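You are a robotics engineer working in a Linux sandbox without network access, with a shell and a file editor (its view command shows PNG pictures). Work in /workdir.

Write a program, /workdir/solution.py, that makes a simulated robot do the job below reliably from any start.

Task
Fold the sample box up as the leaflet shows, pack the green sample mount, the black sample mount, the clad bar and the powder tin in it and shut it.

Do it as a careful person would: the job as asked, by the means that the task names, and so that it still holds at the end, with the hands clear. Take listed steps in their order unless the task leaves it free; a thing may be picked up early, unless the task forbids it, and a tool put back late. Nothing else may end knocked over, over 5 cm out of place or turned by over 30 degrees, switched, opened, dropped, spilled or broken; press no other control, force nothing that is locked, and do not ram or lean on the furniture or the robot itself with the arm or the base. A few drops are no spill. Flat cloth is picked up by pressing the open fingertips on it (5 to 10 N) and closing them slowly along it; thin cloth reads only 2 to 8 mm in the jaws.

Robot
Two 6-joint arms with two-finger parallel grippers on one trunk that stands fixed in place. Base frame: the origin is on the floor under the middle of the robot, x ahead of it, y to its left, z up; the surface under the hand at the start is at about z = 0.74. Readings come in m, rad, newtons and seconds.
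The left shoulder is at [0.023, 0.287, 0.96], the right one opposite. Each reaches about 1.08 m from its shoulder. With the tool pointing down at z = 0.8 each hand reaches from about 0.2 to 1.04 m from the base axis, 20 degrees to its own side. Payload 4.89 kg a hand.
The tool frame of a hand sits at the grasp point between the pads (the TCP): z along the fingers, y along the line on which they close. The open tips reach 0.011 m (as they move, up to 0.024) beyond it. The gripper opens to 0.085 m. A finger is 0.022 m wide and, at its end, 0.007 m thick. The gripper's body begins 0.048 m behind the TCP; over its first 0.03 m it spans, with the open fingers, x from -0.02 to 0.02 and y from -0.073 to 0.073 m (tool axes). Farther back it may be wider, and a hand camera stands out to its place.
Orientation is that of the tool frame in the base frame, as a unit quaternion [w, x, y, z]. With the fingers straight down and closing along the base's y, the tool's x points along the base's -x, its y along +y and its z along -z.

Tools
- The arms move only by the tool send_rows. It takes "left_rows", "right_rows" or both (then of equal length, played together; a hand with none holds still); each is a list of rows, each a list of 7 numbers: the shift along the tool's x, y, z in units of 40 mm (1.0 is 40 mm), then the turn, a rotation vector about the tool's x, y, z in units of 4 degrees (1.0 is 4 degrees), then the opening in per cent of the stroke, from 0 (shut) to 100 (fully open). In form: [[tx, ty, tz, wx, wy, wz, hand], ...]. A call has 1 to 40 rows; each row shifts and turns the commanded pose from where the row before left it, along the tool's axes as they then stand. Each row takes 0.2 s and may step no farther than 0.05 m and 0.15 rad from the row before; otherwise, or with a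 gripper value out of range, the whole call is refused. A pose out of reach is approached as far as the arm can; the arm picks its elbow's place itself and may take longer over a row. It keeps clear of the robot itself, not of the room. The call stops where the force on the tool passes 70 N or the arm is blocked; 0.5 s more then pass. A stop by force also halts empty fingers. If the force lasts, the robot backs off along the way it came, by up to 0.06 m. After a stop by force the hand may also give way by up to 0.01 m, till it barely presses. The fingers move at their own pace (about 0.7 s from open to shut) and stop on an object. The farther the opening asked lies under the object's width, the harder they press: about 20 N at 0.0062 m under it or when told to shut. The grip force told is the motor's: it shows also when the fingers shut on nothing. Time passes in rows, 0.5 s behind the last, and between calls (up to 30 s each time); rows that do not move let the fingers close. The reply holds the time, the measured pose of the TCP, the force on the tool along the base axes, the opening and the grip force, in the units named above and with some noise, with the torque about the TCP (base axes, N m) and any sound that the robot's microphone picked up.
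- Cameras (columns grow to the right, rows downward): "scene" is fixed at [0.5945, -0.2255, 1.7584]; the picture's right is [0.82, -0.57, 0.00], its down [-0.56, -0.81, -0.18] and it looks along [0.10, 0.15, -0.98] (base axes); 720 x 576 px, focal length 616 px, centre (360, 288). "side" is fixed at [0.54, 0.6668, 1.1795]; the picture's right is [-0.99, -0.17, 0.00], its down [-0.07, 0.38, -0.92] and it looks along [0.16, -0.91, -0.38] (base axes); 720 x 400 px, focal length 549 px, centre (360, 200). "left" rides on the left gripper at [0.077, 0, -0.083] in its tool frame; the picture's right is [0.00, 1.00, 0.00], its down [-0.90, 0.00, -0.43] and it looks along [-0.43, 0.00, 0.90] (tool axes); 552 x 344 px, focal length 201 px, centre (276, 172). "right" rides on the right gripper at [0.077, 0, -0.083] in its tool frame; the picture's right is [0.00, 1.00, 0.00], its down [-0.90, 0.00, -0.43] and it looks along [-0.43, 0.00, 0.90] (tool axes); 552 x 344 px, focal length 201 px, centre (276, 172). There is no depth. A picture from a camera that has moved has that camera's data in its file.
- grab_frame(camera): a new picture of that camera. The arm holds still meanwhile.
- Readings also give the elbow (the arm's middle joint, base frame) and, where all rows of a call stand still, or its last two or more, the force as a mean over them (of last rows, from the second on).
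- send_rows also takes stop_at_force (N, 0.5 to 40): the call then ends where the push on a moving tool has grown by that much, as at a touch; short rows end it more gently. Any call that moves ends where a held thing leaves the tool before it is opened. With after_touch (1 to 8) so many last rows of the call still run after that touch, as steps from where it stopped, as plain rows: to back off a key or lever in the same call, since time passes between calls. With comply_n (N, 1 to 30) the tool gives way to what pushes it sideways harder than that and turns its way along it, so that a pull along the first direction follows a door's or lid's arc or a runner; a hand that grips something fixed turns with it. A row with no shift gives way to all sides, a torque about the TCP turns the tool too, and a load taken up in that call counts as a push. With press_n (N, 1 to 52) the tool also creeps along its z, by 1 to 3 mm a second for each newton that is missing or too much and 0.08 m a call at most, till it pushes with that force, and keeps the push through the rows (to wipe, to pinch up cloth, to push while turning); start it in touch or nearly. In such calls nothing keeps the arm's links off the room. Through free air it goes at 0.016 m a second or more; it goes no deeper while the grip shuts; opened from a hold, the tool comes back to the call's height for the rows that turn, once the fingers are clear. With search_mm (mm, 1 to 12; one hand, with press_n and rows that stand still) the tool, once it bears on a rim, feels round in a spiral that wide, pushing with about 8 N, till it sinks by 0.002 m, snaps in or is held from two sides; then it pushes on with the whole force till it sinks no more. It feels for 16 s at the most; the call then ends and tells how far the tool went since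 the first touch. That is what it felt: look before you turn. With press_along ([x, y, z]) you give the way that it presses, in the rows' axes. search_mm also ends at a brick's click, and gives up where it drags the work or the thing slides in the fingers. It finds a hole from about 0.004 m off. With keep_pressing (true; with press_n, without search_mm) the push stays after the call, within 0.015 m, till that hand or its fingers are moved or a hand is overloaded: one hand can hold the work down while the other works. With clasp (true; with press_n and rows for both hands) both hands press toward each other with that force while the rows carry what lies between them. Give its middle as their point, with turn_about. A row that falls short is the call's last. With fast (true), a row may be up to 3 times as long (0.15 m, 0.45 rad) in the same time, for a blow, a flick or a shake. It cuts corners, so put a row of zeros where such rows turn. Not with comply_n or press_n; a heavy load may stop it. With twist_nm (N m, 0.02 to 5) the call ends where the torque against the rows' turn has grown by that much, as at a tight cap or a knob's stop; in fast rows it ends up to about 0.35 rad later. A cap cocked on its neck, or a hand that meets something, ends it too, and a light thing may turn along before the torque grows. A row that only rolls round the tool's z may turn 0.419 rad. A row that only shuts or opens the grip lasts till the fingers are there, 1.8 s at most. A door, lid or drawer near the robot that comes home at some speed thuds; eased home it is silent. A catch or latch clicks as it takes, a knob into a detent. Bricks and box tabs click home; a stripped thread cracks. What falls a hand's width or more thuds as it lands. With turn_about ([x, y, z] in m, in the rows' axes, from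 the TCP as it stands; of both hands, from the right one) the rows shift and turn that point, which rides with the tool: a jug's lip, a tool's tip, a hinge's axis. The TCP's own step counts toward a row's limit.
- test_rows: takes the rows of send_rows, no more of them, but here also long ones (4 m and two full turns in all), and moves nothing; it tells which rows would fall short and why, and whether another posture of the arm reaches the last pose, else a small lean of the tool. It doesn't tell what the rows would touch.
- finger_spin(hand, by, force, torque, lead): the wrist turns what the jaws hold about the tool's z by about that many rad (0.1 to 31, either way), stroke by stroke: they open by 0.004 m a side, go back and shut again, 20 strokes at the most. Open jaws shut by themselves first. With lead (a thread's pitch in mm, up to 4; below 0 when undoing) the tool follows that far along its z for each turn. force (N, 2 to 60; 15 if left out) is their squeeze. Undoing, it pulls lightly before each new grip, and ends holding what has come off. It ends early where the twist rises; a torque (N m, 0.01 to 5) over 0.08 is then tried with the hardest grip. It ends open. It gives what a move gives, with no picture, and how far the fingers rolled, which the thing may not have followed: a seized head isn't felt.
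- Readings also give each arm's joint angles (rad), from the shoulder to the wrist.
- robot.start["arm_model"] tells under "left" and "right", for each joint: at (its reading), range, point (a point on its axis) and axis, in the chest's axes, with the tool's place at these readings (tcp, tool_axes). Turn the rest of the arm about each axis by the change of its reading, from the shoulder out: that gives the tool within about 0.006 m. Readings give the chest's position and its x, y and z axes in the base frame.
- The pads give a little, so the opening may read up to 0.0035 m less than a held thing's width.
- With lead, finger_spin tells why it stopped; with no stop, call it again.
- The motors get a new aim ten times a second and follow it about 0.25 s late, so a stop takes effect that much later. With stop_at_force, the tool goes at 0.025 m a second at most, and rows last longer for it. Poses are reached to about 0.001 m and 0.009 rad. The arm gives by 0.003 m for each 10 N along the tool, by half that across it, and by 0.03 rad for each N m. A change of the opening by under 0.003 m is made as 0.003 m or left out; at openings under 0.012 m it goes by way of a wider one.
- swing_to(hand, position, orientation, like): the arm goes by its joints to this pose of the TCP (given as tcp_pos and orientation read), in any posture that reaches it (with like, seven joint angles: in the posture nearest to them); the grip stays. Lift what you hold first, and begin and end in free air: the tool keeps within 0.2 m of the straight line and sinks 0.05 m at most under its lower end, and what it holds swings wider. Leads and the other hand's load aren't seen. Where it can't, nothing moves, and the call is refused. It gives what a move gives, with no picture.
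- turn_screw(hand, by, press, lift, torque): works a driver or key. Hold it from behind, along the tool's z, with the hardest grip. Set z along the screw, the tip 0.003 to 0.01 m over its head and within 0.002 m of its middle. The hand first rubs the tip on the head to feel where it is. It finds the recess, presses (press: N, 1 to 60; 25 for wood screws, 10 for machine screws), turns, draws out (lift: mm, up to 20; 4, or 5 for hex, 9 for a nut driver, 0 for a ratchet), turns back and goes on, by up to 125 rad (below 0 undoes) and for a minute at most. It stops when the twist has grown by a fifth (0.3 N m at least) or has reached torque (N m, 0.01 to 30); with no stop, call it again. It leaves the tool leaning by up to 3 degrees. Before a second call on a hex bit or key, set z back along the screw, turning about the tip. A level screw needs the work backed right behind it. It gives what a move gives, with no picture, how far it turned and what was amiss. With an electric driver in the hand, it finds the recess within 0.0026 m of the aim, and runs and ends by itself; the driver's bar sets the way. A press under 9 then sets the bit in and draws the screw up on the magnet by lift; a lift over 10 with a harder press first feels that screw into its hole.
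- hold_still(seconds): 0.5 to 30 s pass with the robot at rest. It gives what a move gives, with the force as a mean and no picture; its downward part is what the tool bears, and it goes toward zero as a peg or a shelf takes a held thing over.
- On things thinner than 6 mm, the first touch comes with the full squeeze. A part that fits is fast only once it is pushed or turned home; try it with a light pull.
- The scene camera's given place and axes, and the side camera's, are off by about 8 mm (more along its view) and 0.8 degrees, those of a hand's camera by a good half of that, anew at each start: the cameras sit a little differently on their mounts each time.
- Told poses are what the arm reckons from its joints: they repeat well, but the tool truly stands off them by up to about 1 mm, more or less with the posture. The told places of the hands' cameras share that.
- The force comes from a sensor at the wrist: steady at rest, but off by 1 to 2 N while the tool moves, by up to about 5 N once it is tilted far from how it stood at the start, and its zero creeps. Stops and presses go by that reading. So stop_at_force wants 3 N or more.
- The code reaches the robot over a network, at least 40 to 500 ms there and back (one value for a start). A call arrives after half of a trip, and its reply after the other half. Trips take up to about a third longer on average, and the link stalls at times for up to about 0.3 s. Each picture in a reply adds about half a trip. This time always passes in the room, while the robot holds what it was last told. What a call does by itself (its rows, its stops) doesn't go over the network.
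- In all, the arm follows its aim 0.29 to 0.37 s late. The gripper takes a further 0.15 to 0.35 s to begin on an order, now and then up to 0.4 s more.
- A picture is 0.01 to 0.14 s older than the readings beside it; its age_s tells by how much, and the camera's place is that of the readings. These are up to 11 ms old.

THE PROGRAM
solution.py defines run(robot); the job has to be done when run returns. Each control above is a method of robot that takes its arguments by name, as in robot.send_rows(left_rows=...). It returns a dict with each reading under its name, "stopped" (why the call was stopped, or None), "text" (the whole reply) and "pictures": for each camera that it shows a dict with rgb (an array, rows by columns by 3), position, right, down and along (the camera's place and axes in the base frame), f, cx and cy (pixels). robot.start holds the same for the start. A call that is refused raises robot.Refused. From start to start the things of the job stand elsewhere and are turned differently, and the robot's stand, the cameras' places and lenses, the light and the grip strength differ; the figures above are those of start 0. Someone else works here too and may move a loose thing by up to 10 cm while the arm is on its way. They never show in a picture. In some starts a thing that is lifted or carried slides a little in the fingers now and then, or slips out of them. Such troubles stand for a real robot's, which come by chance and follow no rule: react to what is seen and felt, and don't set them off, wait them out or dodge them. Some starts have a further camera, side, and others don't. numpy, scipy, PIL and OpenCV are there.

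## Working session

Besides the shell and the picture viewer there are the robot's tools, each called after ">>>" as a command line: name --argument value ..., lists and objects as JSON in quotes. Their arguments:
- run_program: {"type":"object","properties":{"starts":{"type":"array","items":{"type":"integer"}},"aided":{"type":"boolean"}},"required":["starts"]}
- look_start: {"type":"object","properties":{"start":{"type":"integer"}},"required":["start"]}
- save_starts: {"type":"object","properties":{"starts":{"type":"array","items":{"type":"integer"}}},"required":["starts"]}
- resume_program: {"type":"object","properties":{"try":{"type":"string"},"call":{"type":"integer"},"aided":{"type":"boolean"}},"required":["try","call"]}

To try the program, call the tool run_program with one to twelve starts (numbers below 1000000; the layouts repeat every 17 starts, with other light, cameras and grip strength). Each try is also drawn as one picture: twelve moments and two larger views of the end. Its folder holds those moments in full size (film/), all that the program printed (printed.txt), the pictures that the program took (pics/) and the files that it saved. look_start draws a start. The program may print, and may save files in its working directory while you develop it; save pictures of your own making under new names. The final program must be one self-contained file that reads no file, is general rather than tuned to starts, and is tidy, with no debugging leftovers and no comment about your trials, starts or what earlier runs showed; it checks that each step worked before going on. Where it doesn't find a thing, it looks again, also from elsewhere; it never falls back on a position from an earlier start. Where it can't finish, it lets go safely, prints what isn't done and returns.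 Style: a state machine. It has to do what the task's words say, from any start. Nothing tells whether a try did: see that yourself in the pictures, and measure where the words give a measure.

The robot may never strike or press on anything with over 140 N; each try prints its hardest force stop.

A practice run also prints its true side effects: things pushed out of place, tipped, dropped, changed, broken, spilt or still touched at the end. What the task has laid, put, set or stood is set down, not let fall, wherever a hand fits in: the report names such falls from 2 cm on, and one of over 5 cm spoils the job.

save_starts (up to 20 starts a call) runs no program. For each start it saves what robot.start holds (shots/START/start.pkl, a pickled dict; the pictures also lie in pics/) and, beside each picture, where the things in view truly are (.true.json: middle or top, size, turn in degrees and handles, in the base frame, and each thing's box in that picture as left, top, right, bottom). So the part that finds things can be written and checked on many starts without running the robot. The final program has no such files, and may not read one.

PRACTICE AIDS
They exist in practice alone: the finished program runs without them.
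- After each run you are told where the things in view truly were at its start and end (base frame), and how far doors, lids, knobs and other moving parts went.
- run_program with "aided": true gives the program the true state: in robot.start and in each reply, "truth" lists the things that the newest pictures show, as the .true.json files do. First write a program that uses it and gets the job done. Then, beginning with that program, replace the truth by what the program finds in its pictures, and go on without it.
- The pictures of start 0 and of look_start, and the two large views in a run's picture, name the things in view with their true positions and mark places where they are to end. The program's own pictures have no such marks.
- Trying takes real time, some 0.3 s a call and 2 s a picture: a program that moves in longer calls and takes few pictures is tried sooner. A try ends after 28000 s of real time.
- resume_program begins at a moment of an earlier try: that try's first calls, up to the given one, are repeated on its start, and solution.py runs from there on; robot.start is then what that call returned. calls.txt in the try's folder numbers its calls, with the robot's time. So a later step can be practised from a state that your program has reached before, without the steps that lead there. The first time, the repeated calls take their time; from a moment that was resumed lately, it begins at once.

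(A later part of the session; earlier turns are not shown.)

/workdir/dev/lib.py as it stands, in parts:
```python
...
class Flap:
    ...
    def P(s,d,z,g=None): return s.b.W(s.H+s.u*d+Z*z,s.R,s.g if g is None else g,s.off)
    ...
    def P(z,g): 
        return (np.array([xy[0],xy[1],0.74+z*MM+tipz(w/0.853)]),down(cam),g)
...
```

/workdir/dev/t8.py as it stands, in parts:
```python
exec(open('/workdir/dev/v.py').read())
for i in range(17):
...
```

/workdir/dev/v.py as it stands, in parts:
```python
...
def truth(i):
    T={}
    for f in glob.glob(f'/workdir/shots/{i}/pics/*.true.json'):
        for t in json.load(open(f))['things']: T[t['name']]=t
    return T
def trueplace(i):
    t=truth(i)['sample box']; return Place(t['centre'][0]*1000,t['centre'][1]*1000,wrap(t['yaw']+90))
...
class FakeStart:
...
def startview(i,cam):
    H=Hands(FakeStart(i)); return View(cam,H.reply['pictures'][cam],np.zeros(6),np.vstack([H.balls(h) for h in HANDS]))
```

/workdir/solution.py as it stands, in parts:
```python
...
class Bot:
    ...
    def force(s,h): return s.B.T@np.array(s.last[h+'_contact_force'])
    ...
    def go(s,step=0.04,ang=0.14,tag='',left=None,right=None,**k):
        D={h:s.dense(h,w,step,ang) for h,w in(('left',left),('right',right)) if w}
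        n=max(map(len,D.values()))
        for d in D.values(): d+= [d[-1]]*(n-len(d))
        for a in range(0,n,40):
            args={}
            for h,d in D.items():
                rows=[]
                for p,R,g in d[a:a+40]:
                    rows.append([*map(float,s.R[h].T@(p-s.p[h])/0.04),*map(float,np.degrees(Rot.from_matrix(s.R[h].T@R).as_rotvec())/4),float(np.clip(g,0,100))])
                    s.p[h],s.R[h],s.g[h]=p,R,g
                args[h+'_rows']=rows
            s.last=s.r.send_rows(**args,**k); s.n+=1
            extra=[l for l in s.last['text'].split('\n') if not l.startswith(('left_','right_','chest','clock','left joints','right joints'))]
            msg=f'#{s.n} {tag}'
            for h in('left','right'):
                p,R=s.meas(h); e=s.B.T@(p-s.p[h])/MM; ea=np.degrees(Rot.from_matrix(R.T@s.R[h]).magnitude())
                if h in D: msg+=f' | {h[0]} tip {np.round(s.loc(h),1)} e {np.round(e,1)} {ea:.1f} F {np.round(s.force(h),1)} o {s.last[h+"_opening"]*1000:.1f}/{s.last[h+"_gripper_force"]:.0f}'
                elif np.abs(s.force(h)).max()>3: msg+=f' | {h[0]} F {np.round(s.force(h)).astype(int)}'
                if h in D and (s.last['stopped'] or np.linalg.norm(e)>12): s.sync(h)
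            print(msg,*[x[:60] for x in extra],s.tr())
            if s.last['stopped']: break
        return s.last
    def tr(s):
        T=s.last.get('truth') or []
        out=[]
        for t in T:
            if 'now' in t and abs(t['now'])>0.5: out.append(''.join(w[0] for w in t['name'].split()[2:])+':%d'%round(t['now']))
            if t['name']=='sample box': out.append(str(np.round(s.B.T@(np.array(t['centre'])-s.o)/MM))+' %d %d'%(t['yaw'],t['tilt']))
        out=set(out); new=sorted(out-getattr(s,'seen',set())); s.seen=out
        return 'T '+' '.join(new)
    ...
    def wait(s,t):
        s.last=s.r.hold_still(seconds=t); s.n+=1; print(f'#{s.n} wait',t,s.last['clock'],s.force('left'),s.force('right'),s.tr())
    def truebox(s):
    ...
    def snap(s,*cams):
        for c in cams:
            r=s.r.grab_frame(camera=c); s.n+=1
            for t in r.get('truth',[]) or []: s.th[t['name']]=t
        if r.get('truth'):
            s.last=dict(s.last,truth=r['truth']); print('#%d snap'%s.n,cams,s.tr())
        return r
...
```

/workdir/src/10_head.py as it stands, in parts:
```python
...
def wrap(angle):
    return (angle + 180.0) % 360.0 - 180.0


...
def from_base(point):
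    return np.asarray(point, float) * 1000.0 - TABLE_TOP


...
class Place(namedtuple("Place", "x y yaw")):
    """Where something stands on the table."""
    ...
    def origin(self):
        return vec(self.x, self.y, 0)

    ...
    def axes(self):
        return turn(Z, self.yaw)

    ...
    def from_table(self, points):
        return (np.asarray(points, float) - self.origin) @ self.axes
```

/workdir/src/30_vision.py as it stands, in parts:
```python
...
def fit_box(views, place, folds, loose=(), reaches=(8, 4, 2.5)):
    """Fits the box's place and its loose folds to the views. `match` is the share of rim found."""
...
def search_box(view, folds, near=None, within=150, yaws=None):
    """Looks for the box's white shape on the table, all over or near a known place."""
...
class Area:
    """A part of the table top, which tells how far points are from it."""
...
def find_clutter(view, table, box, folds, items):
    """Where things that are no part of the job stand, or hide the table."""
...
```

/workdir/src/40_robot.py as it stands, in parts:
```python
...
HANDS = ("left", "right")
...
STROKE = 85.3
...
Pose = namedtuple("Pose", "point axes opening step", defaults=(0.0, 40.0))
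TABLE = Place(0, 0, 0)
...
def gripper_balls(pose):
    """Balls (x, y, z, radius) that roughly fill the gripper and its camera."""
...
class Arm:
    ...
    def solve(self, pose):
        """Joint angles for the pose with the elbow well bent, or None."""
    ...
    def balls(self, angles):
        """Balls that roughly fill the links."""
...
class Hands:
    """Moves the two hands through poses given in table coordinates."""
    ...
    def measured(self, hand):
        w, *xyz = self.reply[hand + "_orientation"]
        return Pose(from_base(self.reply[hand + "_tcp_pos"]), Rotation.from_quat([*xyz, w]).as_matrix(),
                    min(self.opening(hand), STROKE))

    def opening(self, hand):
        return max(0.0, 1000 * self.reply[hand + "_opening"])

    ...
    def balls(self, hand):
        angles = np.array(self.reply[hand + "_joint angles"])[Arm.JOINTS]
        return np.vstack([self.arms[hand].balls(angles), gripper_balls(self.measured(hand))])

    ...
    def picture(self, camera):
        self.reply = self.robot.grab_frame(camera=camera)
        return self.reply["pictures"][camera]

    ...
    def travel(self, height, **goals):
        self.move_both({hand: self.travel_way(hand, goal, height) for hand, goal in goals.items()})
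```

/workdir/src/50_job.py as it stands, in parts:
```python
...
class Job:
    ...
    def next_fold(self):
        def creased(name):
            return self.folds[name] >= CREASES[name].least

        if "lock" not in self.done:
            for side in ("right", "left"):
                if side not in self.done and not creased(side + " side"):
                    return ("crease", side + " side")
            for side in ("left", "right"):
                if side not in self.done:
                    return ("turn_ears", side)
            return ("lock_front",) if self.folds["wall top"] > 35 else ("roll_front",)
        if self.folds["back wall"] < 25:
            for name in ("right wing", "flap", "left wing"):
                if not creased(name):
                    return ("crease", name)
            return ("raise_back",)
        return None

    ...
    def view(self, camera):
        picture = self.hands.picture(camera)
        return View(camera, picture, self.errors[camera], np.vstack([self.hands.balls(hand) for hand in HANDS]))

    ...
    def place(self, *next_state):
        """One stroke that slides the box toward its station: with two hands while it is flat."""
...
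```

```bash
cd /workdir && cat > dev/hook.py <<'E'


# ================= development hook (not part of the final program)
import pickle, time, traceback, base64
np.set_printoptions(precision=1, suppress=True, linewidth=200)
LOG = open("log.txt", "w")
def log(*a): print(*a, file=LOG, flush=True)
def short(n): return "".join(w[0] for w in n.replace("sample box ", "").replace("lid wing","wing").split()) if n not in ("flap", "sample box flap") else "fl"
class Spy:
    def __init__(s, r): s.r, s.start, s.Refused, s.n, s.job, s.T, s.seen = r, r.start, r.Refused, CALL0, None, {}, {}
    def __getattr__(s, name):
        def call(**k):
            rep = getattr(s.r, name)(**k); s.n += 1; J = s.job; J.hands.reply = rep
            for t in rep.get("truth") or []: s.T[t["name"]] = t
            if name == "grab_frame": return rep
            box = J.box or TABLE; msg = f"#{s.n} {rep['clock']:.0f}s " + ("wait" if name == "hold_still" else "".join(o[0] for o in k if "rows" not in o))
            for h in HANDS:
                f = box.axes.T @ J.hands.force(h)
                if h + "_rows" in k or name == "hold_still":
                    msg += f" |{h[0]} {box.from_table(J.hands.tip(h))} e{box.axes.T @ (J.hands.measured(h).point - J.hands.aim[h].point)} F{f.round().astype(int)} o{J.hands.opening(h):.1f}".replace("  ", " ").replace("[ ", "[")
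                elif np.abs(f).max() > 4: msg += f" |{h[0]} F{f.round().astype(int)}"
            extra = [l[:70] for l in rep["text"].split("\n") if not l.startswith(("left_", "right_", "chest", "clock", "left joints", "right joints"))]
            log(msg, *extra, s.changes()); return rep
        return call
    def folds(s): return {short(n): round(t["now"]) for n, t in s.T.items() if "now" in t and n.startswith("sample box")}
    def changes(s):
        now = s.folds(); new = {k: v for k, v in now.items() if abs(s.seen.get(k, 0) - v) > 1}; s.seen.update(new)
        return " ".join(f"{k}:{v}" for k, v in new.items())
    def miss(s, place):
        t = s.T.get("sample box")
        return "" if not t else f"miss {place.origin[:2] - np.array(t['centre'][:2]) * 1000} {(place.yaw - t['yaw']) % 180 - 90:.1f}"
class Stop(BaseException): pass
class DevJob(Job):
    def next_state(s):
        st = Job.next_state(s); spy = s.hands.robot
        log(f"== after #{spy.n} next {st} box {np.array(s.box) if s.box else None} cpu {time.process_time():.0f} true {' '.join(f'{k}:{v}' for k, v in spy.folds().items() if v)}")
        d = {k: v for k, v in s.__dict__.items() if k != "hands"}; d["aim"] = s.hands.aim
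        pickle.dump(plain(d), open(f"state_{spy.n}.pkl", "wb"))
        if st and STOP and " ".join(st).startswith(STOP): raise Stop
        return st
    def measure(s, views, place, unsure):
        f = Job.measure(s, views, place, unsure); spy = s.hands.robot; T = spy.folds()
        log(f"   look#{spy.n} match {f.match:.2f} doubt {f.doubt:.2f} moved {f.place.origin[:2] - place.origin[:2]} {f.place.yaw - place.yaw:.1f}", spy.miss(f.place), *[f"{short(n)} {f.folds[n]:.0f}/{T.get(short(n))}" for n in unsure])
        return f
    def look_for_items(s, view, *a):
        Job.look_for_items(s, view, *a); T = s.hands.robot.T
        log(f"   items#{s.hands.robot.n} {view.camera}", *[f"{n[:5]} {np.array(p)}" + (f" miss {np.linalg.norm(p.origin[:2] - np.array(T[n]['centre'][:2]) * 1000):.1f}" if n in T else "") for n, p in s.items.items()])
    def carry(s, name, grasp, way, *a):
        log("   carry", name, tuple(grasp), np.array(way[-1])); return Job.carry(s, name, grasp, way, *a)
    def survey(s):
        Job.survey(s); log("   table", np.array(s.table), s.hands.robot.miss(s.box), {k: v.round(1).tolist() for k, v in s.errors.items()})
KINDS = {c.__name__: c for c in (Place, Table, Hold, Pose)}
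def plain(v):
    if type(v).__name__ in KINDS: return ("NT", type(v).__name__, [plain(x) for x in v])
    if isinstance(v, Area): return ("AREA", np.packbits(v.distances == 0))
    if type(v) is dict: return {k: plain(x) for k, x in v.items()}
    if type(v) is tuple: return ("T", [plain(x) for x in v])
    return v
def rich(v):
    if type(v) is dict: return {k: rich(x) for k, x in v.items()}
    if type(v) is tuple:
        if v[0] == "NT": return KINDS[v[1]](*map(rich, v[2]))
        if v[0] == "AREA": return Area(np.unpackbits(v[1])[:Area.GRID[..., 0].size].reshape(Area.GRID.shape[:2]))
        return tuple(map(rich, v[1]))
    return v
_print = print
def print(*a, **k):
    if "file" not in k: log("!!", *a)
    _print(*a, **k)
def run(robot):
    spy = Spy(robot)
    if STATE:
        import zlib
        d = rich(pickle.loads(zlib.decompress(base64.b64decode(STATE)))); spy.start = {**FIRST, **robot.start}
    job = spy.job = DevJob(spy)
    if STATE:
        job.hands.aim = d.pop("aim"); job.__dict__.update(d)
    try: job.run()
    except Stop: pass
    except Exception: log(traceback.format_exc()); raise
E
cat > dev/build.py <<'E'
# build.py [final] | [stop=STATE] [from=runs/xxx:CALL]
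import sys,glob,base64,zlib,pickle,re
A=dict(a.split('=',1) if '=' in a else (a,1) for a in sys.argv[1:])
s=''.join(open(f).read().rstrip('\n')+'\n\n' for f in sorted(glob.glob('/workdir/src/*.py'))).rstrip('\n')+'\n'
if 'final' not in A:
    st='';c0=0;first={}
    if 'from' in A:
        r,c0=A['from'].split(':'); st=base64.b64encode(zlib.compress(open(f'/workdir/runs/{r}/state_{c0}.pkl','rb').read())).decode()
        m=pickle.load(open('/workdir/shots/0/start.pkl','rb'))
    s+=f"\nSTOP={A.get('stop','')!r}\nCALL0={c0}\nSTATE={st!r}\nFIRST={first!r}\n"+open('/workdir/dev/hook.py').read()
open('/workdir/solution.py','w').write(s); compile(s,'solution.py','exec')
E
python3 dev/build.py stop=turn_ears && python3 - <<'E'
import pickle,numpy as np
for i in (0,5):
    m=pickle.load(open(f'/workdir/shots/{i}/start.pkl','rb')); print(m['arm_model']['left']['tcp'],m['arm_model']['left']['at'],m['chest position'])
E
```

```text
[0.5403, 0.1488, 0.1024] [0.26843, 0.1199, 0.0, 1.64986, 1.76959, 1.57045, 0.26843] [0.0, 0.0002, 0.9599]
[0.5587, 0.0449, 0.1137] [0.42848, 0.28815, 0.0, 1.41511, 1.70362, 1.5708, 0.42883] [-0.0, -0.0, 0.96]
```

>>> run_program --starts '[8,4,2]' --aided true

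```text
start 8: the program crashed; ended at 4 s after 2 calls; force stops 0; side effects: none; picture: runs/037_start8/film.png
truly, at the start (base frame, m): sample box middle [0.57, -0.135, 0.741], turned -77.0 degrees; green sample mount middle [0.594, 0.137, 0.75], turned -100.0 degrees; sample box inside top [0.572, -0.135, 0.743], turned -77.0 degrees; black sample mount middle [0.541, 0.054, 0.75], turned -107.0 degrees; clad bar middle [0.534, -0.432, 0.749], turned -110.0 degrees; powder tin middle [0.74, -0.37, 0.752], turned -47.0 degrees; outer cone middle [0.63, 0.315, 0.876], turned -90.0 degrees; sample box right front ear middle [0.501, -0.265, 0.741], turned to 0.0 degrees (shut 90.0, open 0.0); union nut middle [0.63, 0.315, 0.839], turned -90.0 degrees; sample box inner wall middle [0.432, -0.167, 0.741], turned to 0.0 degrees (shut 90.0, open 0.0); sample box right side middle [0.596, -0.243, 0.741], turned to 0.0 degrees (shut 90.0, open 0.0); sample box wall top middle [0.454, -0.162, 0.741], turned to 0.0 degrees (shut 90.0, open 0.0); sample box front wall middle [0.476, -0.157, 0.741], turned to -0.0 degrees (shut 90.0, open 0.0); sample box left side middle [0.545, -0.027, 0.741], turned to 0.0 degrees (shut 90.0, open 0.0); sample box left back ear middle [0.638, -0.005, 0.741], turned to 0.0 degrees (shut 90.0, open 0.0); scrap tray middle [0.71, 0.16, 0.752], turned -90.0 degrees
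truly, at the end (base frame, m): sample box middle [0.57, -0.135, 0.741], turned -77.0 degrees; green sample mount middle [0.594, 0.137, 0.75], turned -100.0 degrees; sample box inside top [0.572, -0.135, 0.743], turned -77.0 degrees; black sample mount middle [0.541, 0.054, 0.75], turned -107.0 degrees; clad bar middle [0.534, -0.432, 0.749], turned -110.0 degrees; powder tin middle [0.74, -0.37, 0.752], turned -47.0 degrees; sample box right front ear middle [0.501, -0.265, 0.741], turned to 0.0 degrees (shut 90.0, open 0.0); outer cone middle [0.63, 0.315, 0.876], turned -90.0 degrees; sample box inner wall middle [0.432, -0.167, 0.741], turned to 0.0 degrees (shut 90.0, open 0.0); union nut middle [0.63, 0.315, 0.839], turned -90.0 degrees; sample box wall top middle [0.454, -0.162, 0.741], turned to 0.0 degrees (shut 90.0, open 0.0); sample box front wall middle [0.476, -0.157, 0.741], turned to -0.0 degrees (shut 90.0, open 0.0); burnt lens middle [0.6, 0.455, 0.748], turned -90.0 degrees; sample box right side middle [0.596, -0.243, 0.741], turned to 0.0 degrees (shut 90.0, open 0.0); sample box left front ear middle [0.45, -0.049, 0.741], turned to 0.0 degrees (shut 90.0, open 0.0)
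truly, parts that move: sample box right front ear turns from 90 (shut) to 0 (open) degrees: 0 at the start, 0 to 0 on the way, 0 at the end; sample box inner wall turns from 90 (shut) to 0 (open) degrees: 0 at the start, 0 to 0 on the way, 0 at the end; sample box right side turns from 90 (shut) to 0 (open) degrees: 0 at the start, 0 to 0 on the way, 0 at the end; sample box wall top turns from 90 (shut) to 0 (open) degrees: 0 at the start, 0 to 0 on the way, 0 at the end; sample box front wall turns from 90 (shut) to 0 (open) degrees: -0 at the start, -0 to -0 on the way, -0 at the end; sample box left side turns from 90 (shut) to 0 (open) degrees: 0 at the start, 0 to 0 on the way, 0 at the end; sample box left back ear turns from 90 (shut) to 0 (open) degrees: 0 at the start, 0 to 0 on the way, 0 at the end; sample box left front ear turns from 90 (shut) to 0 (open) degrees: 0 at the start, 0 to 0 on the way, 0 at the end
Traceback (most recent call last):
  File "solution.py", line 1672, in run
    try: job.run()
         ~~~~~~~^^
  File "solution.py", line 995, in run
    getattr(self, state[0])(*state[1:])
    ~~~~~~~~~~~~~~~~~~~~~~~^^^^^^^^^^^^
  File "solution.py", line 1645, in survey
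    Job.survey(s); log("   table", np.array(s.table), s.hands.robot.miss(s.box), {k: v.round(1).tolist() for k, v in s.errors.items()})
    ~~~~~~~~~~^^^
  File "solution.py", line 1102, in survey
    scene = self.view("scene")
  File "solution.py", line 1064, in view
    return View(camera, picture, self.errors[camera], np.vstack([self.hands.balls(hand) for hand in HANDS]))
                                                                 ~~~~~~~~~~~~~~~~^^^^^^
  File "solution.py", line 737, in balls
    angles = np.array(self.reply[hand + "_joint angles"])[Arm.JOINTS]
                      ~~~~~~~~~~^^^^^^^^^^^^^^^^^^^^^^^^
KeyError: 'left_joint angles'

start 4: the program crashed; ended at 4 s after 2 calls; force stops 0; side effects: none; picture: runs/037_start4/film.png
truly, at the start (base frame, m): sample box middle [0.664, -0.212, 0.742], turned 88.0 degrees; green sample mount middle [0.588, 0.11, 0.75], turned 97.0 degrees; sample box inside top [0.663, -0.212, 0.743], turned 88.0 degrees; black sample mount middle [0.634, -0.017, 0.75], turned -150.0 degrees; clad bar middle [0.612, -0.418, 0.749], turned -68.0 degrees; powder tin middle [0.741, -0.423, 0.752], turned -152.0 degrees; outer cone middle [0.63, 0.265, 0.876], turned -90.0 degrees; scrap tray middle [0.71, 0.11, 0.752], turned -90.0 degrees; union nut middle [0.63, 0.265, 0.839], turned -90.0 degrees; sample box right side middle [0.667, -0.101, 0.742], turned to -0.0 degrees (shut 90.0, open 0.0); sample box right back ear middle [0.572, -0.098, 0.742], turned to 0.0 degrees (shut 90.0, open 0.0); sample box right front ear middle [0.765, -0.104, 0.742], turned to -0.0 degrees (shut 90.0, open 0.0); sample box left lid wing middle [0.472, -0.308, 0.741], turned to 0.0 degrees (shut 90.0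, open 0.0); sample box left back ear middle [0.566, -0.32, 0.742], turned to 0.0 degrees (shut 90.0, open 0.0); sample box right lid wing middle [0.477, -0.105, 0.741], turned to 0.0 degrees (shut 90.0, open 0.0); sample box left side middle [0.661, -0.323, 0.742], turned to -0.0 degrees (shut 90.0, open 0.0)
truly, at the end (base frame, m): sample box middle [0.664, -0.212, 0.742], turned 88.0 degrees; green sample mount middle [0.588, 0.11, 0.75], turned 97.0 degrees; sample box inside top [0.663, -0.212, 0.743], turned 88.0 degrees; black sample mount middle [0.634, -0.017, 0.75], turned -150.0 degrees; clad bar middle [0.612, -0.418, 0.749], turned -68.0 degrees; powder tin middle [0.741, -0.423, 0.752], turned -152.0 degrees; sample box left lid wing middle [0.472, -0.308, 0.741], turned to 0.0 degrees (shut 90.0, open 0.0); sample box lid flap middle [0.39, -0.204, 0.741], turned to -0.0 degrees (shut 90.0, open 0.0); sample box lid middle [0.477, -0.207, 0.741], turned to 0.1 degrees (shut 90.0, open 0.0); outer cone middle [0.63, 0.265, 0.876], turned -90.0 degrees; union nut middle [0.63, 0.265, 0.839], turned -90.0 degrees; sample box left back ear middle [0.566, -0.32, 0.742], turned to 0.0 degrees (shut 90.0, open 0.0); burnt lens middle [0.6, 0.405, 0.748], turned -90.0 degrees; sample box back wall middle [0.568, -0.209, 0.742], turned to -0.1 degrees (shut 90.0, open 0.0); sample box right lid wing middle [0.477, -0.105, 0.741], turned to 0.0 degrees (shut 90.0, open 0.0); sample box left side middle [0.661, -0.323, 0.742], turned to -0.0 degrees (shut 90.0, open 0.0)
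truly, parts that move: sample box right side turns from 90 (shut) to 0 (open) degrees: -0 at the start, -0 to -0 on the way, -0 at the end; sample box right back ear turns from 90 (shut) to 0 (open) degrees: 0 at the start, 0 to 0 on the way, 0 at the end; sample box right front ear turns from 90 (shut) to 0 (open) degrees: -0 at the start, -0 to -0 on the way, -0 at the end; sample box left lid wing turns from 90 (shut) to 0 (open) degrees: 0 at the start, 0 to 0 on the way, 0 at the end; sample box left back ear turns from 90 (shut) to 0 (open) degrees: 0 at the start, 0 to 0 on the way, 0 at the end; sample box right lid wing turns from 90 (shut) to 0 (open) degrees: 0 at the start, 0 to 0 on the way, 0 at the end; sample box left side turns from 90 (shut) to 0 (open) degrees: -0 at the start, -0 to -0 on the way, -0 at the end; sample box lid flap turns from 90 (shut) to 0 (open) degrees: -0 at the start, -0 to -0 on the way, -0 at the end
Traceback (most recent call last):
  File "solution.py", line 1672, in run
    try: job.run()
         ~~~~~~~^^
  File "solution.py", line 995, in run
    getattr(self, state[0])(*state[1:])
    ~~~~~~~~~~~~~~~~~~~~~~~^^^^^^^^^^^^
  File "solution.py", line 1645, in survey
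    Job.survey(s); log("   table", np.array(s.table), s.hands.robot.miss(s.box), {k: v.round(1).tolist() for k, v in s.errors.items()})
    ~~~~~~~~~~^^^
  File "solution.py", line 1102, in survey
    scene = self.view("scene")
  File "solution.py", line 1064, in view
    return View(camera, picture, self.errors[camera], np.vstack([self.hands.balls(hand) for hand in HANDS]))
                                                                 ~~~~~~~~~~~~~~~~^^^^^^
  File "solution.py", line 737, in balls
    angles = np.array(self.reply[hand + "_joint angles"])[Arm.JOINTS]
                      ~~~~~~~~~~^^^^^^^^^^^^^^^^^^^^^^^^
KeyError: 'left_joint angles'

start 2: the program crashed; ended at 4 s after 2 calls; force stops 0; side effects: none; picture: runs/037_start2/film.png
truly, at the start (base frame, m): sample box middle [0.758, -0.214, 0.741], turned -112.0 degrees; green sample mount middle [0.767, 0.147, 0.75], turned 20.0 degrees; sample box inside top [0.759, -0.214, 0.743], turned -112.0 degrees; black sample mount middle [0.692, -0.015, 0.75], turned -55.0 degrees; clad bar middle [0.674, -0.387, 0.749], turned -23.0 degrees; powder tin middle [0.852, -0.468, 0.752], turned -11.0 degrees; outer cone middle [0.78, 0.265, 0.876], turned -90.0 degrees; union nut middle [0.78, 0.265, 0.839], turned -90.0 degrees; sample box left front ear middle [0.71, -0.074, 0.741], turned to 0.0 degrees (shut 90.0, open 0.0); sample box right front ear middle [0.625, -0.279, 0.741], turned to 0.0 degrees (shut 90.0, open 0.0); sample box inner wall middle [0.627, -0.16, 0.741], turned to 0.0 degrees (shut 90.0, open 0.0); sample box wall top middle [0.647, -0.168, 0.741], turned to 0.0 degrees (shut 90.0, open 0.0); sample box front wall middle [0.669, -0.177, 0.741],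 turned to -0.0 degrees (shut 90.0, open 0.0); scrap tray middle [0.86, 0.11, 0.752], turned -90.0 degrees; sample box left side middle [0.8, -0.111, 0.741], turned to 0.0 degrees (shut 90.0, open 0.0); sample box right side middle [0.715, -0.316, 0.741], turned to 0.0 degrees (shut 90.0, open 0.0)
truly, at the end (base frame, m): sample box middle [0.758, -0.214, 0.741], turned -112.0 degrees; green sample mount middle [0.767, 0.147, 0.75], turned 20.0 degrees; sample box inside top [0.759, -0.214, 0.743], turned -112.0 degrees; black sample mount middle [0.692, -0.015, 0.75], turned -55.0 degrees; clad bar middle [0.674, -0.387, 0.749], turned -23.0 degrees; powder tin middle [0.852, -0.468, 0.752], turned -11.0 degrees; sample box right front ear middle [0.625, -0.279, 0.741], turned to 0.0 degrees (shut 90.0, open 0.0)
truly, parts that move: sample box left front ear turns from 90 (shut) to 0 (open) degrees: 0 at the start, 0 to 0 on the way, 0 at the end; sample box right front ear turns from 90 (shut) to 0 (open) degrees: 0 at the start, 0 to 0 on the way, 0 at the end; sample box inner wall turns from 90 (shut) to 0 (open) degrees: 0 at the start, 0 to 0 on the way, 0 at the end; sample box wall top turns from 90 (shut) to 0 (open) degrees: 0 at the start, 0 to 0 on the way, 0 at the end; sample box front wall turns from 90 (shut) to 0 (open) degrees: -0 at the start, -0 to -0 on the way, -0 at the end; sample box left side turns from 90 (shut) to 0 (open) degrees: 0 at the start, 0 to 0 on the way, 0 at the end; sample box right side turns from 90 (shut) to 0 (open) degrees: 0 at the start, 0 to 0 on the way, 0 at the end
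Traceback (most recent call last):
  File "solution.py", line 1672, in run
    try: job.run()
         ~~~~~~~^^
  File "solution.py", line 995, in run
    getattr(self, state[0])(*state[1:])
    ~~~~~~~~~~~~~~~~~~~~~~~^^^^^^^^^^^^
  File "solution.py", line 1645, in survey
    Job.survey(s); log("   table", np.array(s.table), s.hands.robot.miss(s.box), {k: v.round(1).tolist() for k, v in s.errors.items()})
    ~~~~~~~~~~^^^
  File "solution.py", line 1102, in survey
    scene = self.view("scene")
  File "solution.py", line 1064, in view
    return View(camera, picture, self.errors[camera], np.vstack([self.hands.balls(hand) for hand in HANDS]))
                                                                 ~~~~~~~~~~~~~~~~^^^^^^
  File "solution.py", line 737, in balls
    angles = np.array(self.reply[hand + "_joint angles"])[Arm.JOINTS]
                      ~~~~~~~~~~^^^^^^^^^^^^^^^^^^^^^^^^
KeyError: 'left_joint angles'
```

```bash
cd /workdir && cat > solution.py <<'E'
def run(robot):
    f=open('log.txt','w')
    for r in (robot.start,robot.grab_frame(camera='scene'),robot.send_rows(left_rows=[[0,0,-0.1,0,0,0,50]]),robot.hold_still(seconds=0.5)):
        print([k for k in r if not k.startswith('right')],list(r.get('pictures',{})),file=f)
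    print(robot.grab_frame(camera='left')['text'],file=f)
    try: robot.send_rows(left_rows=[[0,0,-5,0,0,0,50]])
    except robot.Refused as e: print('refused',e,file=f)
E
rm -rf runs/037*/pics
```

```text
(no output)
```

>>> run_program --starts '[2]' --aided true

```text
start 2: the program ran to its end; ended at 3 s after 5 calls; force stops 0; side effects: none; picture: runs/038_start2/film.png
truly, at the start (base frame, m): sample box middle [0.758, -0.214, 0.741], turned -112.0 degrees; green sample mount middle [0.767, 0.147, 0.75], turned 20.0 degrees; sample box inside top [0.759, -0.214, 0.743], turned -112.0 degrees; black sample mount middle [0.692, -0.015, 0.75], turned -55.0 degrees; clad bar middle [0.674, -0.387, 0.749], turned -23.0 degrees; powder tin middle [0.852, -0.468, 0.752], turned -11.0 degrees; outer cone middle [0.78, 0.265, 0.876], turned -90.0 degrees; union nut middle [0.78, 0.265, 0.839], turned -90.0 degrees; sample box left front ear middle [0.71, -0.074, 0.741], turned to 0.0 degrees (shut 90.0, open 0.0); sample box right front ear middle [0.625, -0.279, 0.741], turned to 0.0 degrees (shut 90.0, open 0.0); sample box inner wall middle [0.627, -0.16, 0.741], turned to 0.0 degrees (shut 90.0, open 0.0); sample box wall top middle [0.647, -0.168, 0.741], turned to 0.0 degrees (shut 90.0, open 0.0); sample box front wall middle [0.669, -0.177, 0.741], turned to -0.0 degrees (shut 90.0, open 0.0); scrap tray middle [0.86, 0.11, 0.752], turned -90.0 degrees; sample box left side middle [0.8, -0.111, 0.741], turned to 0.0 degrees (shut 90.0, open 0.0); sample box right side middle [0.715, -0.316, 0.741], turned to 0.0 degrees (shut 90.0, open 0.0)
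truly, at the end (base frame, m): sample box middle [0.758, -0.214, 0.741], turned -112.0 degrees; green sample mount middle [0.767, 0.147, 0.75], turned 20.0 degrees; sample box inside top [0.759, -0.214, 0.743], turned -112.0 degrees; black sample mount middle [0.692, -0.015, 0.75], turned -55.0 degrees; clad bar middle [0.674, -0.387, 0.749], turned -23.0 degrees; powder tin middle [0.852, -0.468, 0.752], turned -11.0 degrees; outer cone middle [0.78, 0.265, 0.876], turned -90.0 degrees; union nut middle [0.78, 0.265, 0.839], turned -90.0 degrees; sample box left front ear middle [0.71, -0.074, 0.741], turned to 0.0 degrees (shut 90.0, open 0.0); sample box right front ear middle [0.625, -0.279, 0.741], turned to 0.0 degrees (shut 90.0, open 0.0); sample box inner wall middle [0.627, -0.16, 0.741], turned to 0.0 degrees (shut 90.0, open 0.0); sample box wall top middle [0.647, -0.168, 0.741], turned to 0.0 degrees (shut 90.0, open 0.0); sample box front wall middle [0.669, -0.177, 0.741], turned to -0.0 degrees (shut 90.0, open 0.0); scrap tray middle [0.86, 0.11, 0.752], turned -90.0 degrees; sample box right side middle [0.715, -0.316, 0.741], turned to 0.0 degrees (shut 90.0, open 0.0); sample box left side middle [0.8, -0.111, 0.741], turned to 0.0 degrees (shut 90.0, open 0.0)
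truly, parts that move: sample box left front ear turns from 90 (shut) to 0 (open) degrees: 0 at the start, 0 to 0 on the way, 0 at the end; sample box right front ear turns from 90 (shut) to 0 (open) degrees: 0 at the start, 0 to 0 on the way, 0 at the end; sample box inner wall turns from 90 (shut) to 0 (open) degrees: 0 at the start, 0 to 0 on the way, 0 at the end; sample box wall top turns from 90 (shut) to 0 (open) degrees: 0 at the start, 0 to 0 on the way, 0 at the end; sample box front wall turns from 90 (shut) to 0 (open) degrees: -0 at the start, -0 to -0 on the way, -0 at the end; sample box left side turns from 90 (shut) to 0 (open) degrees: 0 at the start, 0 to 0 on the way, 0 at the end; sample box right side turns from 90 (shut) to 0 (open) degrees: 0 at the start, 0 to 0 on the way, 0 at the end
```

```bash
cd /workdir && cat runs/038_start2/log.txt
```

```text
['stopped', 'text', 'clock', 'left_tcp_pos', 'left_orientation', 'left_contact_force', 'left_wrist_torque', 'left_opening', 'left_gripper_force', 'left_joint angles', 'left_elbow', 'chest position', 'chest axes', 'truth', 'pictures', 'arm_model'] ['scene', 'right', 'left', 'side']
['stopped', 'text', 'taken', 'truth', 'pictures'] ['scene']
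['stopped', 'text', 'clock', 'left_tcp_pos', 'left_orientation', 'left_contact_force', 'left_wrist_torque', 'left_opening', 'left_gripper_force', 'left_joint angles', 'left_elbow', "left joints allow a turn about the tool's z of", 'chest position', 'chest axes', 'truth', 'pictures'] []
['stopped', 'text', 'clock', 'left_tcp_pos', 'left_orientation', 'left_contact_force', 'left_mean force', 'left_wrist_torque', 'left_opening', 'left_gripper_force', 'left_joint angles', 'left_elbow', 'chest position', 'chest axes', 'truth', 'pictures'] []
taken
refused row 1 steps farther than a row can; nothing moved
```

```bash
cd /workdir && python3 - <<'E'
s=open('src/40_robot.py').read()
s=s.replace('''        self.reply = self.robot.grab_frame(camera=camera)
        return self.reply["pictures"][camera]''','''        return self.robot.grab_frame(camera=camera)["pictures"][camera]''')
open('src/40_robot.py','w').write(s)
s=open('dev/hook.py').read()
s=s.replace("J = s.job; J.hands.reply = rep","J = s.job").replace('''            box = J.box or TABLE;''','''            J.hands.reply = rep; box = J.box or TABLE;''')
open('dev/hook.py','w').write(s)
E
cat > dev/dry.py <<'E'
exec(open('/workdir/dev/v.py').read())
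import inspect
class Mock:
    class Refused(Exception): pass
    def __init__(s,i):
        s.start=FakeStart(i).start; H=Hands(s); s.P=dict(H.aim); s.arms=H.arms; s.F={h:0 for h in HANDS}; s.t=0; s.worst={}; s.q={h:s.arms[h].zero for h in HANDS}; s.B={h:H.balls(h) for h in HANDS}
    def note(s,k,v):
        key=(s.job.state,k); s.worst[key]=min(s.worst.get(key,1e9),v)
    def rep(s,stop=None):
        r={'stopped':stop,'text':'heard: click, click','clock':s.t}; fn=[f.function for f in inspect.stack(0)[:9]]
        for h in HANDS:
            p=s.P[h]; x,y,z,w=Rotation.from_matrix(p.axes).as_quat(); o=p.opening+(10 if 'carry' in fn else 3 if 'raise_back' in fn else 0)
            r.update({h+'_tcp_pos':(p.point+TABLE_TOP)/1000,h+'_orientation':[w,x,y,z],h+'_opening':o/1000,h+'_contact_force':[0,0,s.F[h]]})
        return r
    def hold_still(s,seconds): s.t+=seconds+.5; return s.rep()
    def send_rows(s,left_rows=None,right_rows=None,**k):
        R={h:r for h,r in (('left',left_rows),('right',right_rows)) if r}; n=len(list(R.values())[0]); feel='feel' in [f.function for f in inspect.stack(0)[:6]]
        for j in range(n):
            for h in R:
                r=np.array(R[h][j])*(0.5 if feel else 1); p=s.P[h]; assert np.linalg.norm(r[:3])*40<=50 and np.linalg.norm(r[3:6])*4<=8.59
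                s.P[h]=Pose(p.point+p.axes@r[:3]*40,p.axes@Rotation.from_rotvec(np.radians(r[3:6]*4)).as_matrix(),R[h][j][6]*STROKE/100); s.F[h]=k.get('press_n',0)
            if j%3==0 or j==n-1:
                for h in R:
                    q=s.arms[h].solve(s.P[h]); s.note('elbow '+h[0],-1 if q is None else q[2])
                    if q is not None: s.B[h]=np.vstack([s.arms[h].balls(q),gripper_balls(s.P[h])])
                a,b=s.B['left'],s.B['right']; s.note('arms',(np.linalg.norm(a[:,None,:3]-b[None,:,:3],axis=2)-a[:,None,3]-b[None,:,3]).min())
                s.note('wall',(b[:,1]-b[:,3]).min()-s.wall)
                s.note('stand',(np.hypot(np.linalg.norm(a[:,:2]-s.stand,axis=1).clip(35)-35,(a[:,2]-153).clip(0))-a[:,3]).min())
        s.t+=0.2*n+0.8; return s.rep('changed' if feel else None)
class Dry(Job):
    def next_state(s):
        st=Job.next_state(s); s.state=st and ' '.join(st[:1] if st[0]=='place' else st).replace(' sample mount',''); s.trace.append(s.state); return st
    def survey(s):
        s.hands.travel(240,**REST); v=startview(s.i,'scene'); T=truth(s.i); s.box=trueplace(s.i); f=fit_box([v],search_box(v,FLAT,s.box,40,[s.box.yaw]),FLAT); v.eye+=s.box.origin-f.place.origin
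        s.table=s.tb; s.items={n:Place(*from_base(T[n]['centre'])[:2],T[n]['yaw']*(n=='clad bar')) for n in ITEMS}
        s.clutter=find_clutter(v,s.table,s.box,FLAT,s.items)
    def look(s,*a,**k): return [None]
    def view(s,c): return None
    def map_table(s,v): pass
    def look_for_items(s,*a): pass
    def carry(s,name,grasp,way,*a):
        s.trace.append('[%s %d %d %d>%d,%d]'%(grasp.hand[0],grasp.width,wrap(grasp.camera+s.items[name].yaw),grasp.lean,*way[-1][:2])); return Job.carry(s,name,grasp,way,*a)
for i in map(int,sys.argv[1:]):
    m=Mock(i); j=m.job=Dry(m); j.i=i; j.trace=[]; c=from_base(truth(i)['outer cone']['centre']); m.stand=c[:2]; m.wall=c[1]-230-680; j.tb=Table(c[0]-230,m.wall,c[1]-230); t=time.time(); j.run()
    print(i,j.tb[:1],round(m.t),'s',round(time.time()-t),' '.join(x for x in j.trace if x and x.split()[0] not in ('survey','crease','turn_ears','roll_front','lock_front','pack','shut')))
    print('    ',{f'{k[0]}/{k[1]}':round(float(v),2 if 'elb' in k[1] else None) for k,v in m.worst.items() if v<(0.5 if 'elb' in k[1] else 15)})
E
python3 dev/dry.py 8 2
```

```text
crease right wing: the box is not pinned downTraceback (most recent call last):
  File "/workdir/dev/dry.py", line 44, in <module>
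    m=Mock(i); j=m.job=Dry(m); j.i=i; j.trace=[]; c=from_base(truth(i)['outer cone']['centre']); m.stand=c[:2]; m.wall=c[1]-230-680; j.tb=Table(c[0]-230,m.wall,c[1]-230); t=time.time(); j.run()
                                                                                                                                                                                          ~~~~~^^
  File "/workdir/src/50_job.py", line 48, in run
    getattr(self, state[0])(*state[1:])
    ~~~~~~~~~~~~~~~~~~~~~~~^^^^^^^^^^^^
  File "/workdir/src/50_job.py", line 625, in recover
    place = search_box(scene, self.folds, self.box, 130, self.box.yaw + np.arange(-45, 46, 3)) or self.box
            ~~~~~~~~~~^^^^^^^^^^^^^^^^^^^^^^^^^^^^^^^^^^^^^^^^^^^^^^^^^^^^^^^^^^^^^^^^^^^^^^^^
  File "/workdir/src/30_vision.py", line 242, in search_box
    white = (2 * view.at(view.colours["grey"] * ramp(view.colours["light"], 0.5, 0.8), grid) - 1) \
                 ^^^^^^^
AttributeError: 'NoneType' object has no attribute 'at'
```

```bash
cd /workdir && python3 - <<'E'
s=open('dev/dry.py').read()
s=s.replace("h+'_tcp_pos':(p.point+TABLE_TOP)/1000","h+'_tcp_pos':(p.point+s.give(h)+TABLE_TOP)/1000")
s=s.replace("    def note(s,k,v):","    def give(s,h): a=s.P[h].axes; return a@(Hands.GIVE*(a.T@(Z*s.F[h])))\n    def note(s,k,v):")
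s=s.replace("; s.F[h]=k.get('press_n',0)","\n                g=s.give(h); s.F[h]=k.get('press_n',0)\n                if s.F[h]: s.P[h]=s.P[h]._replace(point=s.P[h].point+g-s.give(h))")
s=s.replace("q=s.arms[h].solve(s.P[h]); s.note","p=s.P[h]._replace(point=s.P[h].point+s.give(h)); q=s.arms[h].solve(p); s.note").replace("gripper_balls(s.P[h])","gripper_balls(p)")
open('dev/dry.py','w').write(s)
E
wc -l src/*; (python3 dev/dry.py 8 2 4 9 > /tmp/a.txt 2>&1 & python3 dev/dry.py 15 11 14 3 > /tmp/b.txt 2>&1; wait); cat /tmp/a.txt /tmp/b.txt | cut -c1-900
```

```text
   86 src/10_head.py
   98 src/20_box.py
  418 src/30_vision.py
  234 src/40_robot.py
  108 src/45_plans.py
  642 src/50_job.py
 1586 total
The box is folded, packed and shut.
8 (np.float64(400.0),) 600 s 6 place raise_back [l 40 -180 0>498,-118] [l 40 -180 0>551,-113] [r 28 -110 0>559,-181] [r 47 -180 0>505,-184]
     {'roll_front/arms': 2, 'shut/arms': 6, 'shut/wall': -21}
The box is folded, packed and shut.
2 (np.float64(550.0),) 659 s 7 park black [l 40 -180 0>691,60] place place raise_back place [l 40 -150 0>623,-118] [l 40 -180 0>676,-113] [r 28 157 0>684,-181] [r 47 -180 0>630,-184]
     {'place/elbow l': -1.0, 'roll_front/arms': 2, 'raise_back/elbow r': 0.47, 'shut/arms': 6}
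Traceback (most recent call last):
  File "/workdir/dev/dry.py", line 47, in <module>
    m=Mock(i); j=m.job=Dry(m); j.i=i; j.trace=[]; c=from_base(truth(i)['outer cone']['centre']); m.stand=c[:2]; m.wall=c[1]-230-680; j.tb=Table(c[0]-230,m.wall,c[1]-230); t=time.time(); j.run()
                                                                                                                                                                                          ~~~~~^^
  File "/workdir/src/50_job.py", line 49, in run
    state = self.next_state()
  File "/workdir/dev/dry.py", line 35, in next_state
    st=Job.next_state(s); s.state=st and ' '.join(st[:1] if st[0]=='place' else st).replace(' sample mount',''); s.trace.append(s.state); return st
  File "/workdir/src/50_job.py", line 70, in next_state
    room = self.room_needed()
  File "/workdir/src/50_job.py", line 103, in room_needed
    return room_needed(self.box, self.folds, strokes(self.box, works[0]), works)
                                             ~~~~~~~^^^^^^^^^^^^^^^^^^^^
  File "/workdir/src/45_plans.py", line 34, in strokes
    return [about_pivot(spot, start.yaw + twist * k / count) for k in range(there, count)] + [goal]
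                                                                      ~~~~~^^^^^^^^^^^^^^
TypeError: 'numpy.bool' object cannot be interpreted as an integer
The box is folded, packed and shut.
15 (np.float64(550.0),) 684 s 8 park green [l 40 -180 0>611,52] park black [l 40 -180 12>739,68] place place raise_back place [l 40 -180 0>623,-118] [l 40 -180 0>676,-113] [r 28 139 0>684,-181] [r 47 -180 0>630,-184]
     {'park black/elbow l': 0.43, 'roll_front/arms': 2, 'raise_back/elbow r': 0.47, 'pack clad bar/elbow r': -1.0, 'shut/arms': 6}
The box is folded, packed and shut.
11 (np.float64(400.0),) 671 s 7 park green [l 40 -180 0>549,18] park black [l 40 -180 0>453,10] park powder tin [r 47 -180 0>757,-494] place raise_back [l 40 -180 0>498,-153] [l 40 -180 0>551,-148] [r 28 -104 0>559,-216] [r 47 -180 0>505,-219]
     {'roll_front/arms': 2, 'shut/arms': 6}
The box is folded, packed and shut.
14 (np.float64(450.0),) 650 s 6 park black [l 40 -180 0>575,52] place raise_back [l 40 -180 0>548,-118] [l 40 -180 0>601,-113] [r 60 -102 -24>575,-460] [r 28 168 0>609,-181] [r 47 -180 0>555,-184]
     {'survey/wall': 12, 'roll_front/arms': 2, 'shut/arms': 6}
The box is folded, packed and shut.
3 (np.float64(550.0),) 654 s 7 park black [l 40 -180 0>683,26] place place raise_back place [l 40 -180 0>623,-153] [l 40 -180 0>676,-148] [r 28 -129 0>684,-216] [r 47 -180 0>630,-219]
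     {'roll_front/arms': 2, 'shut/arms': 6}
```

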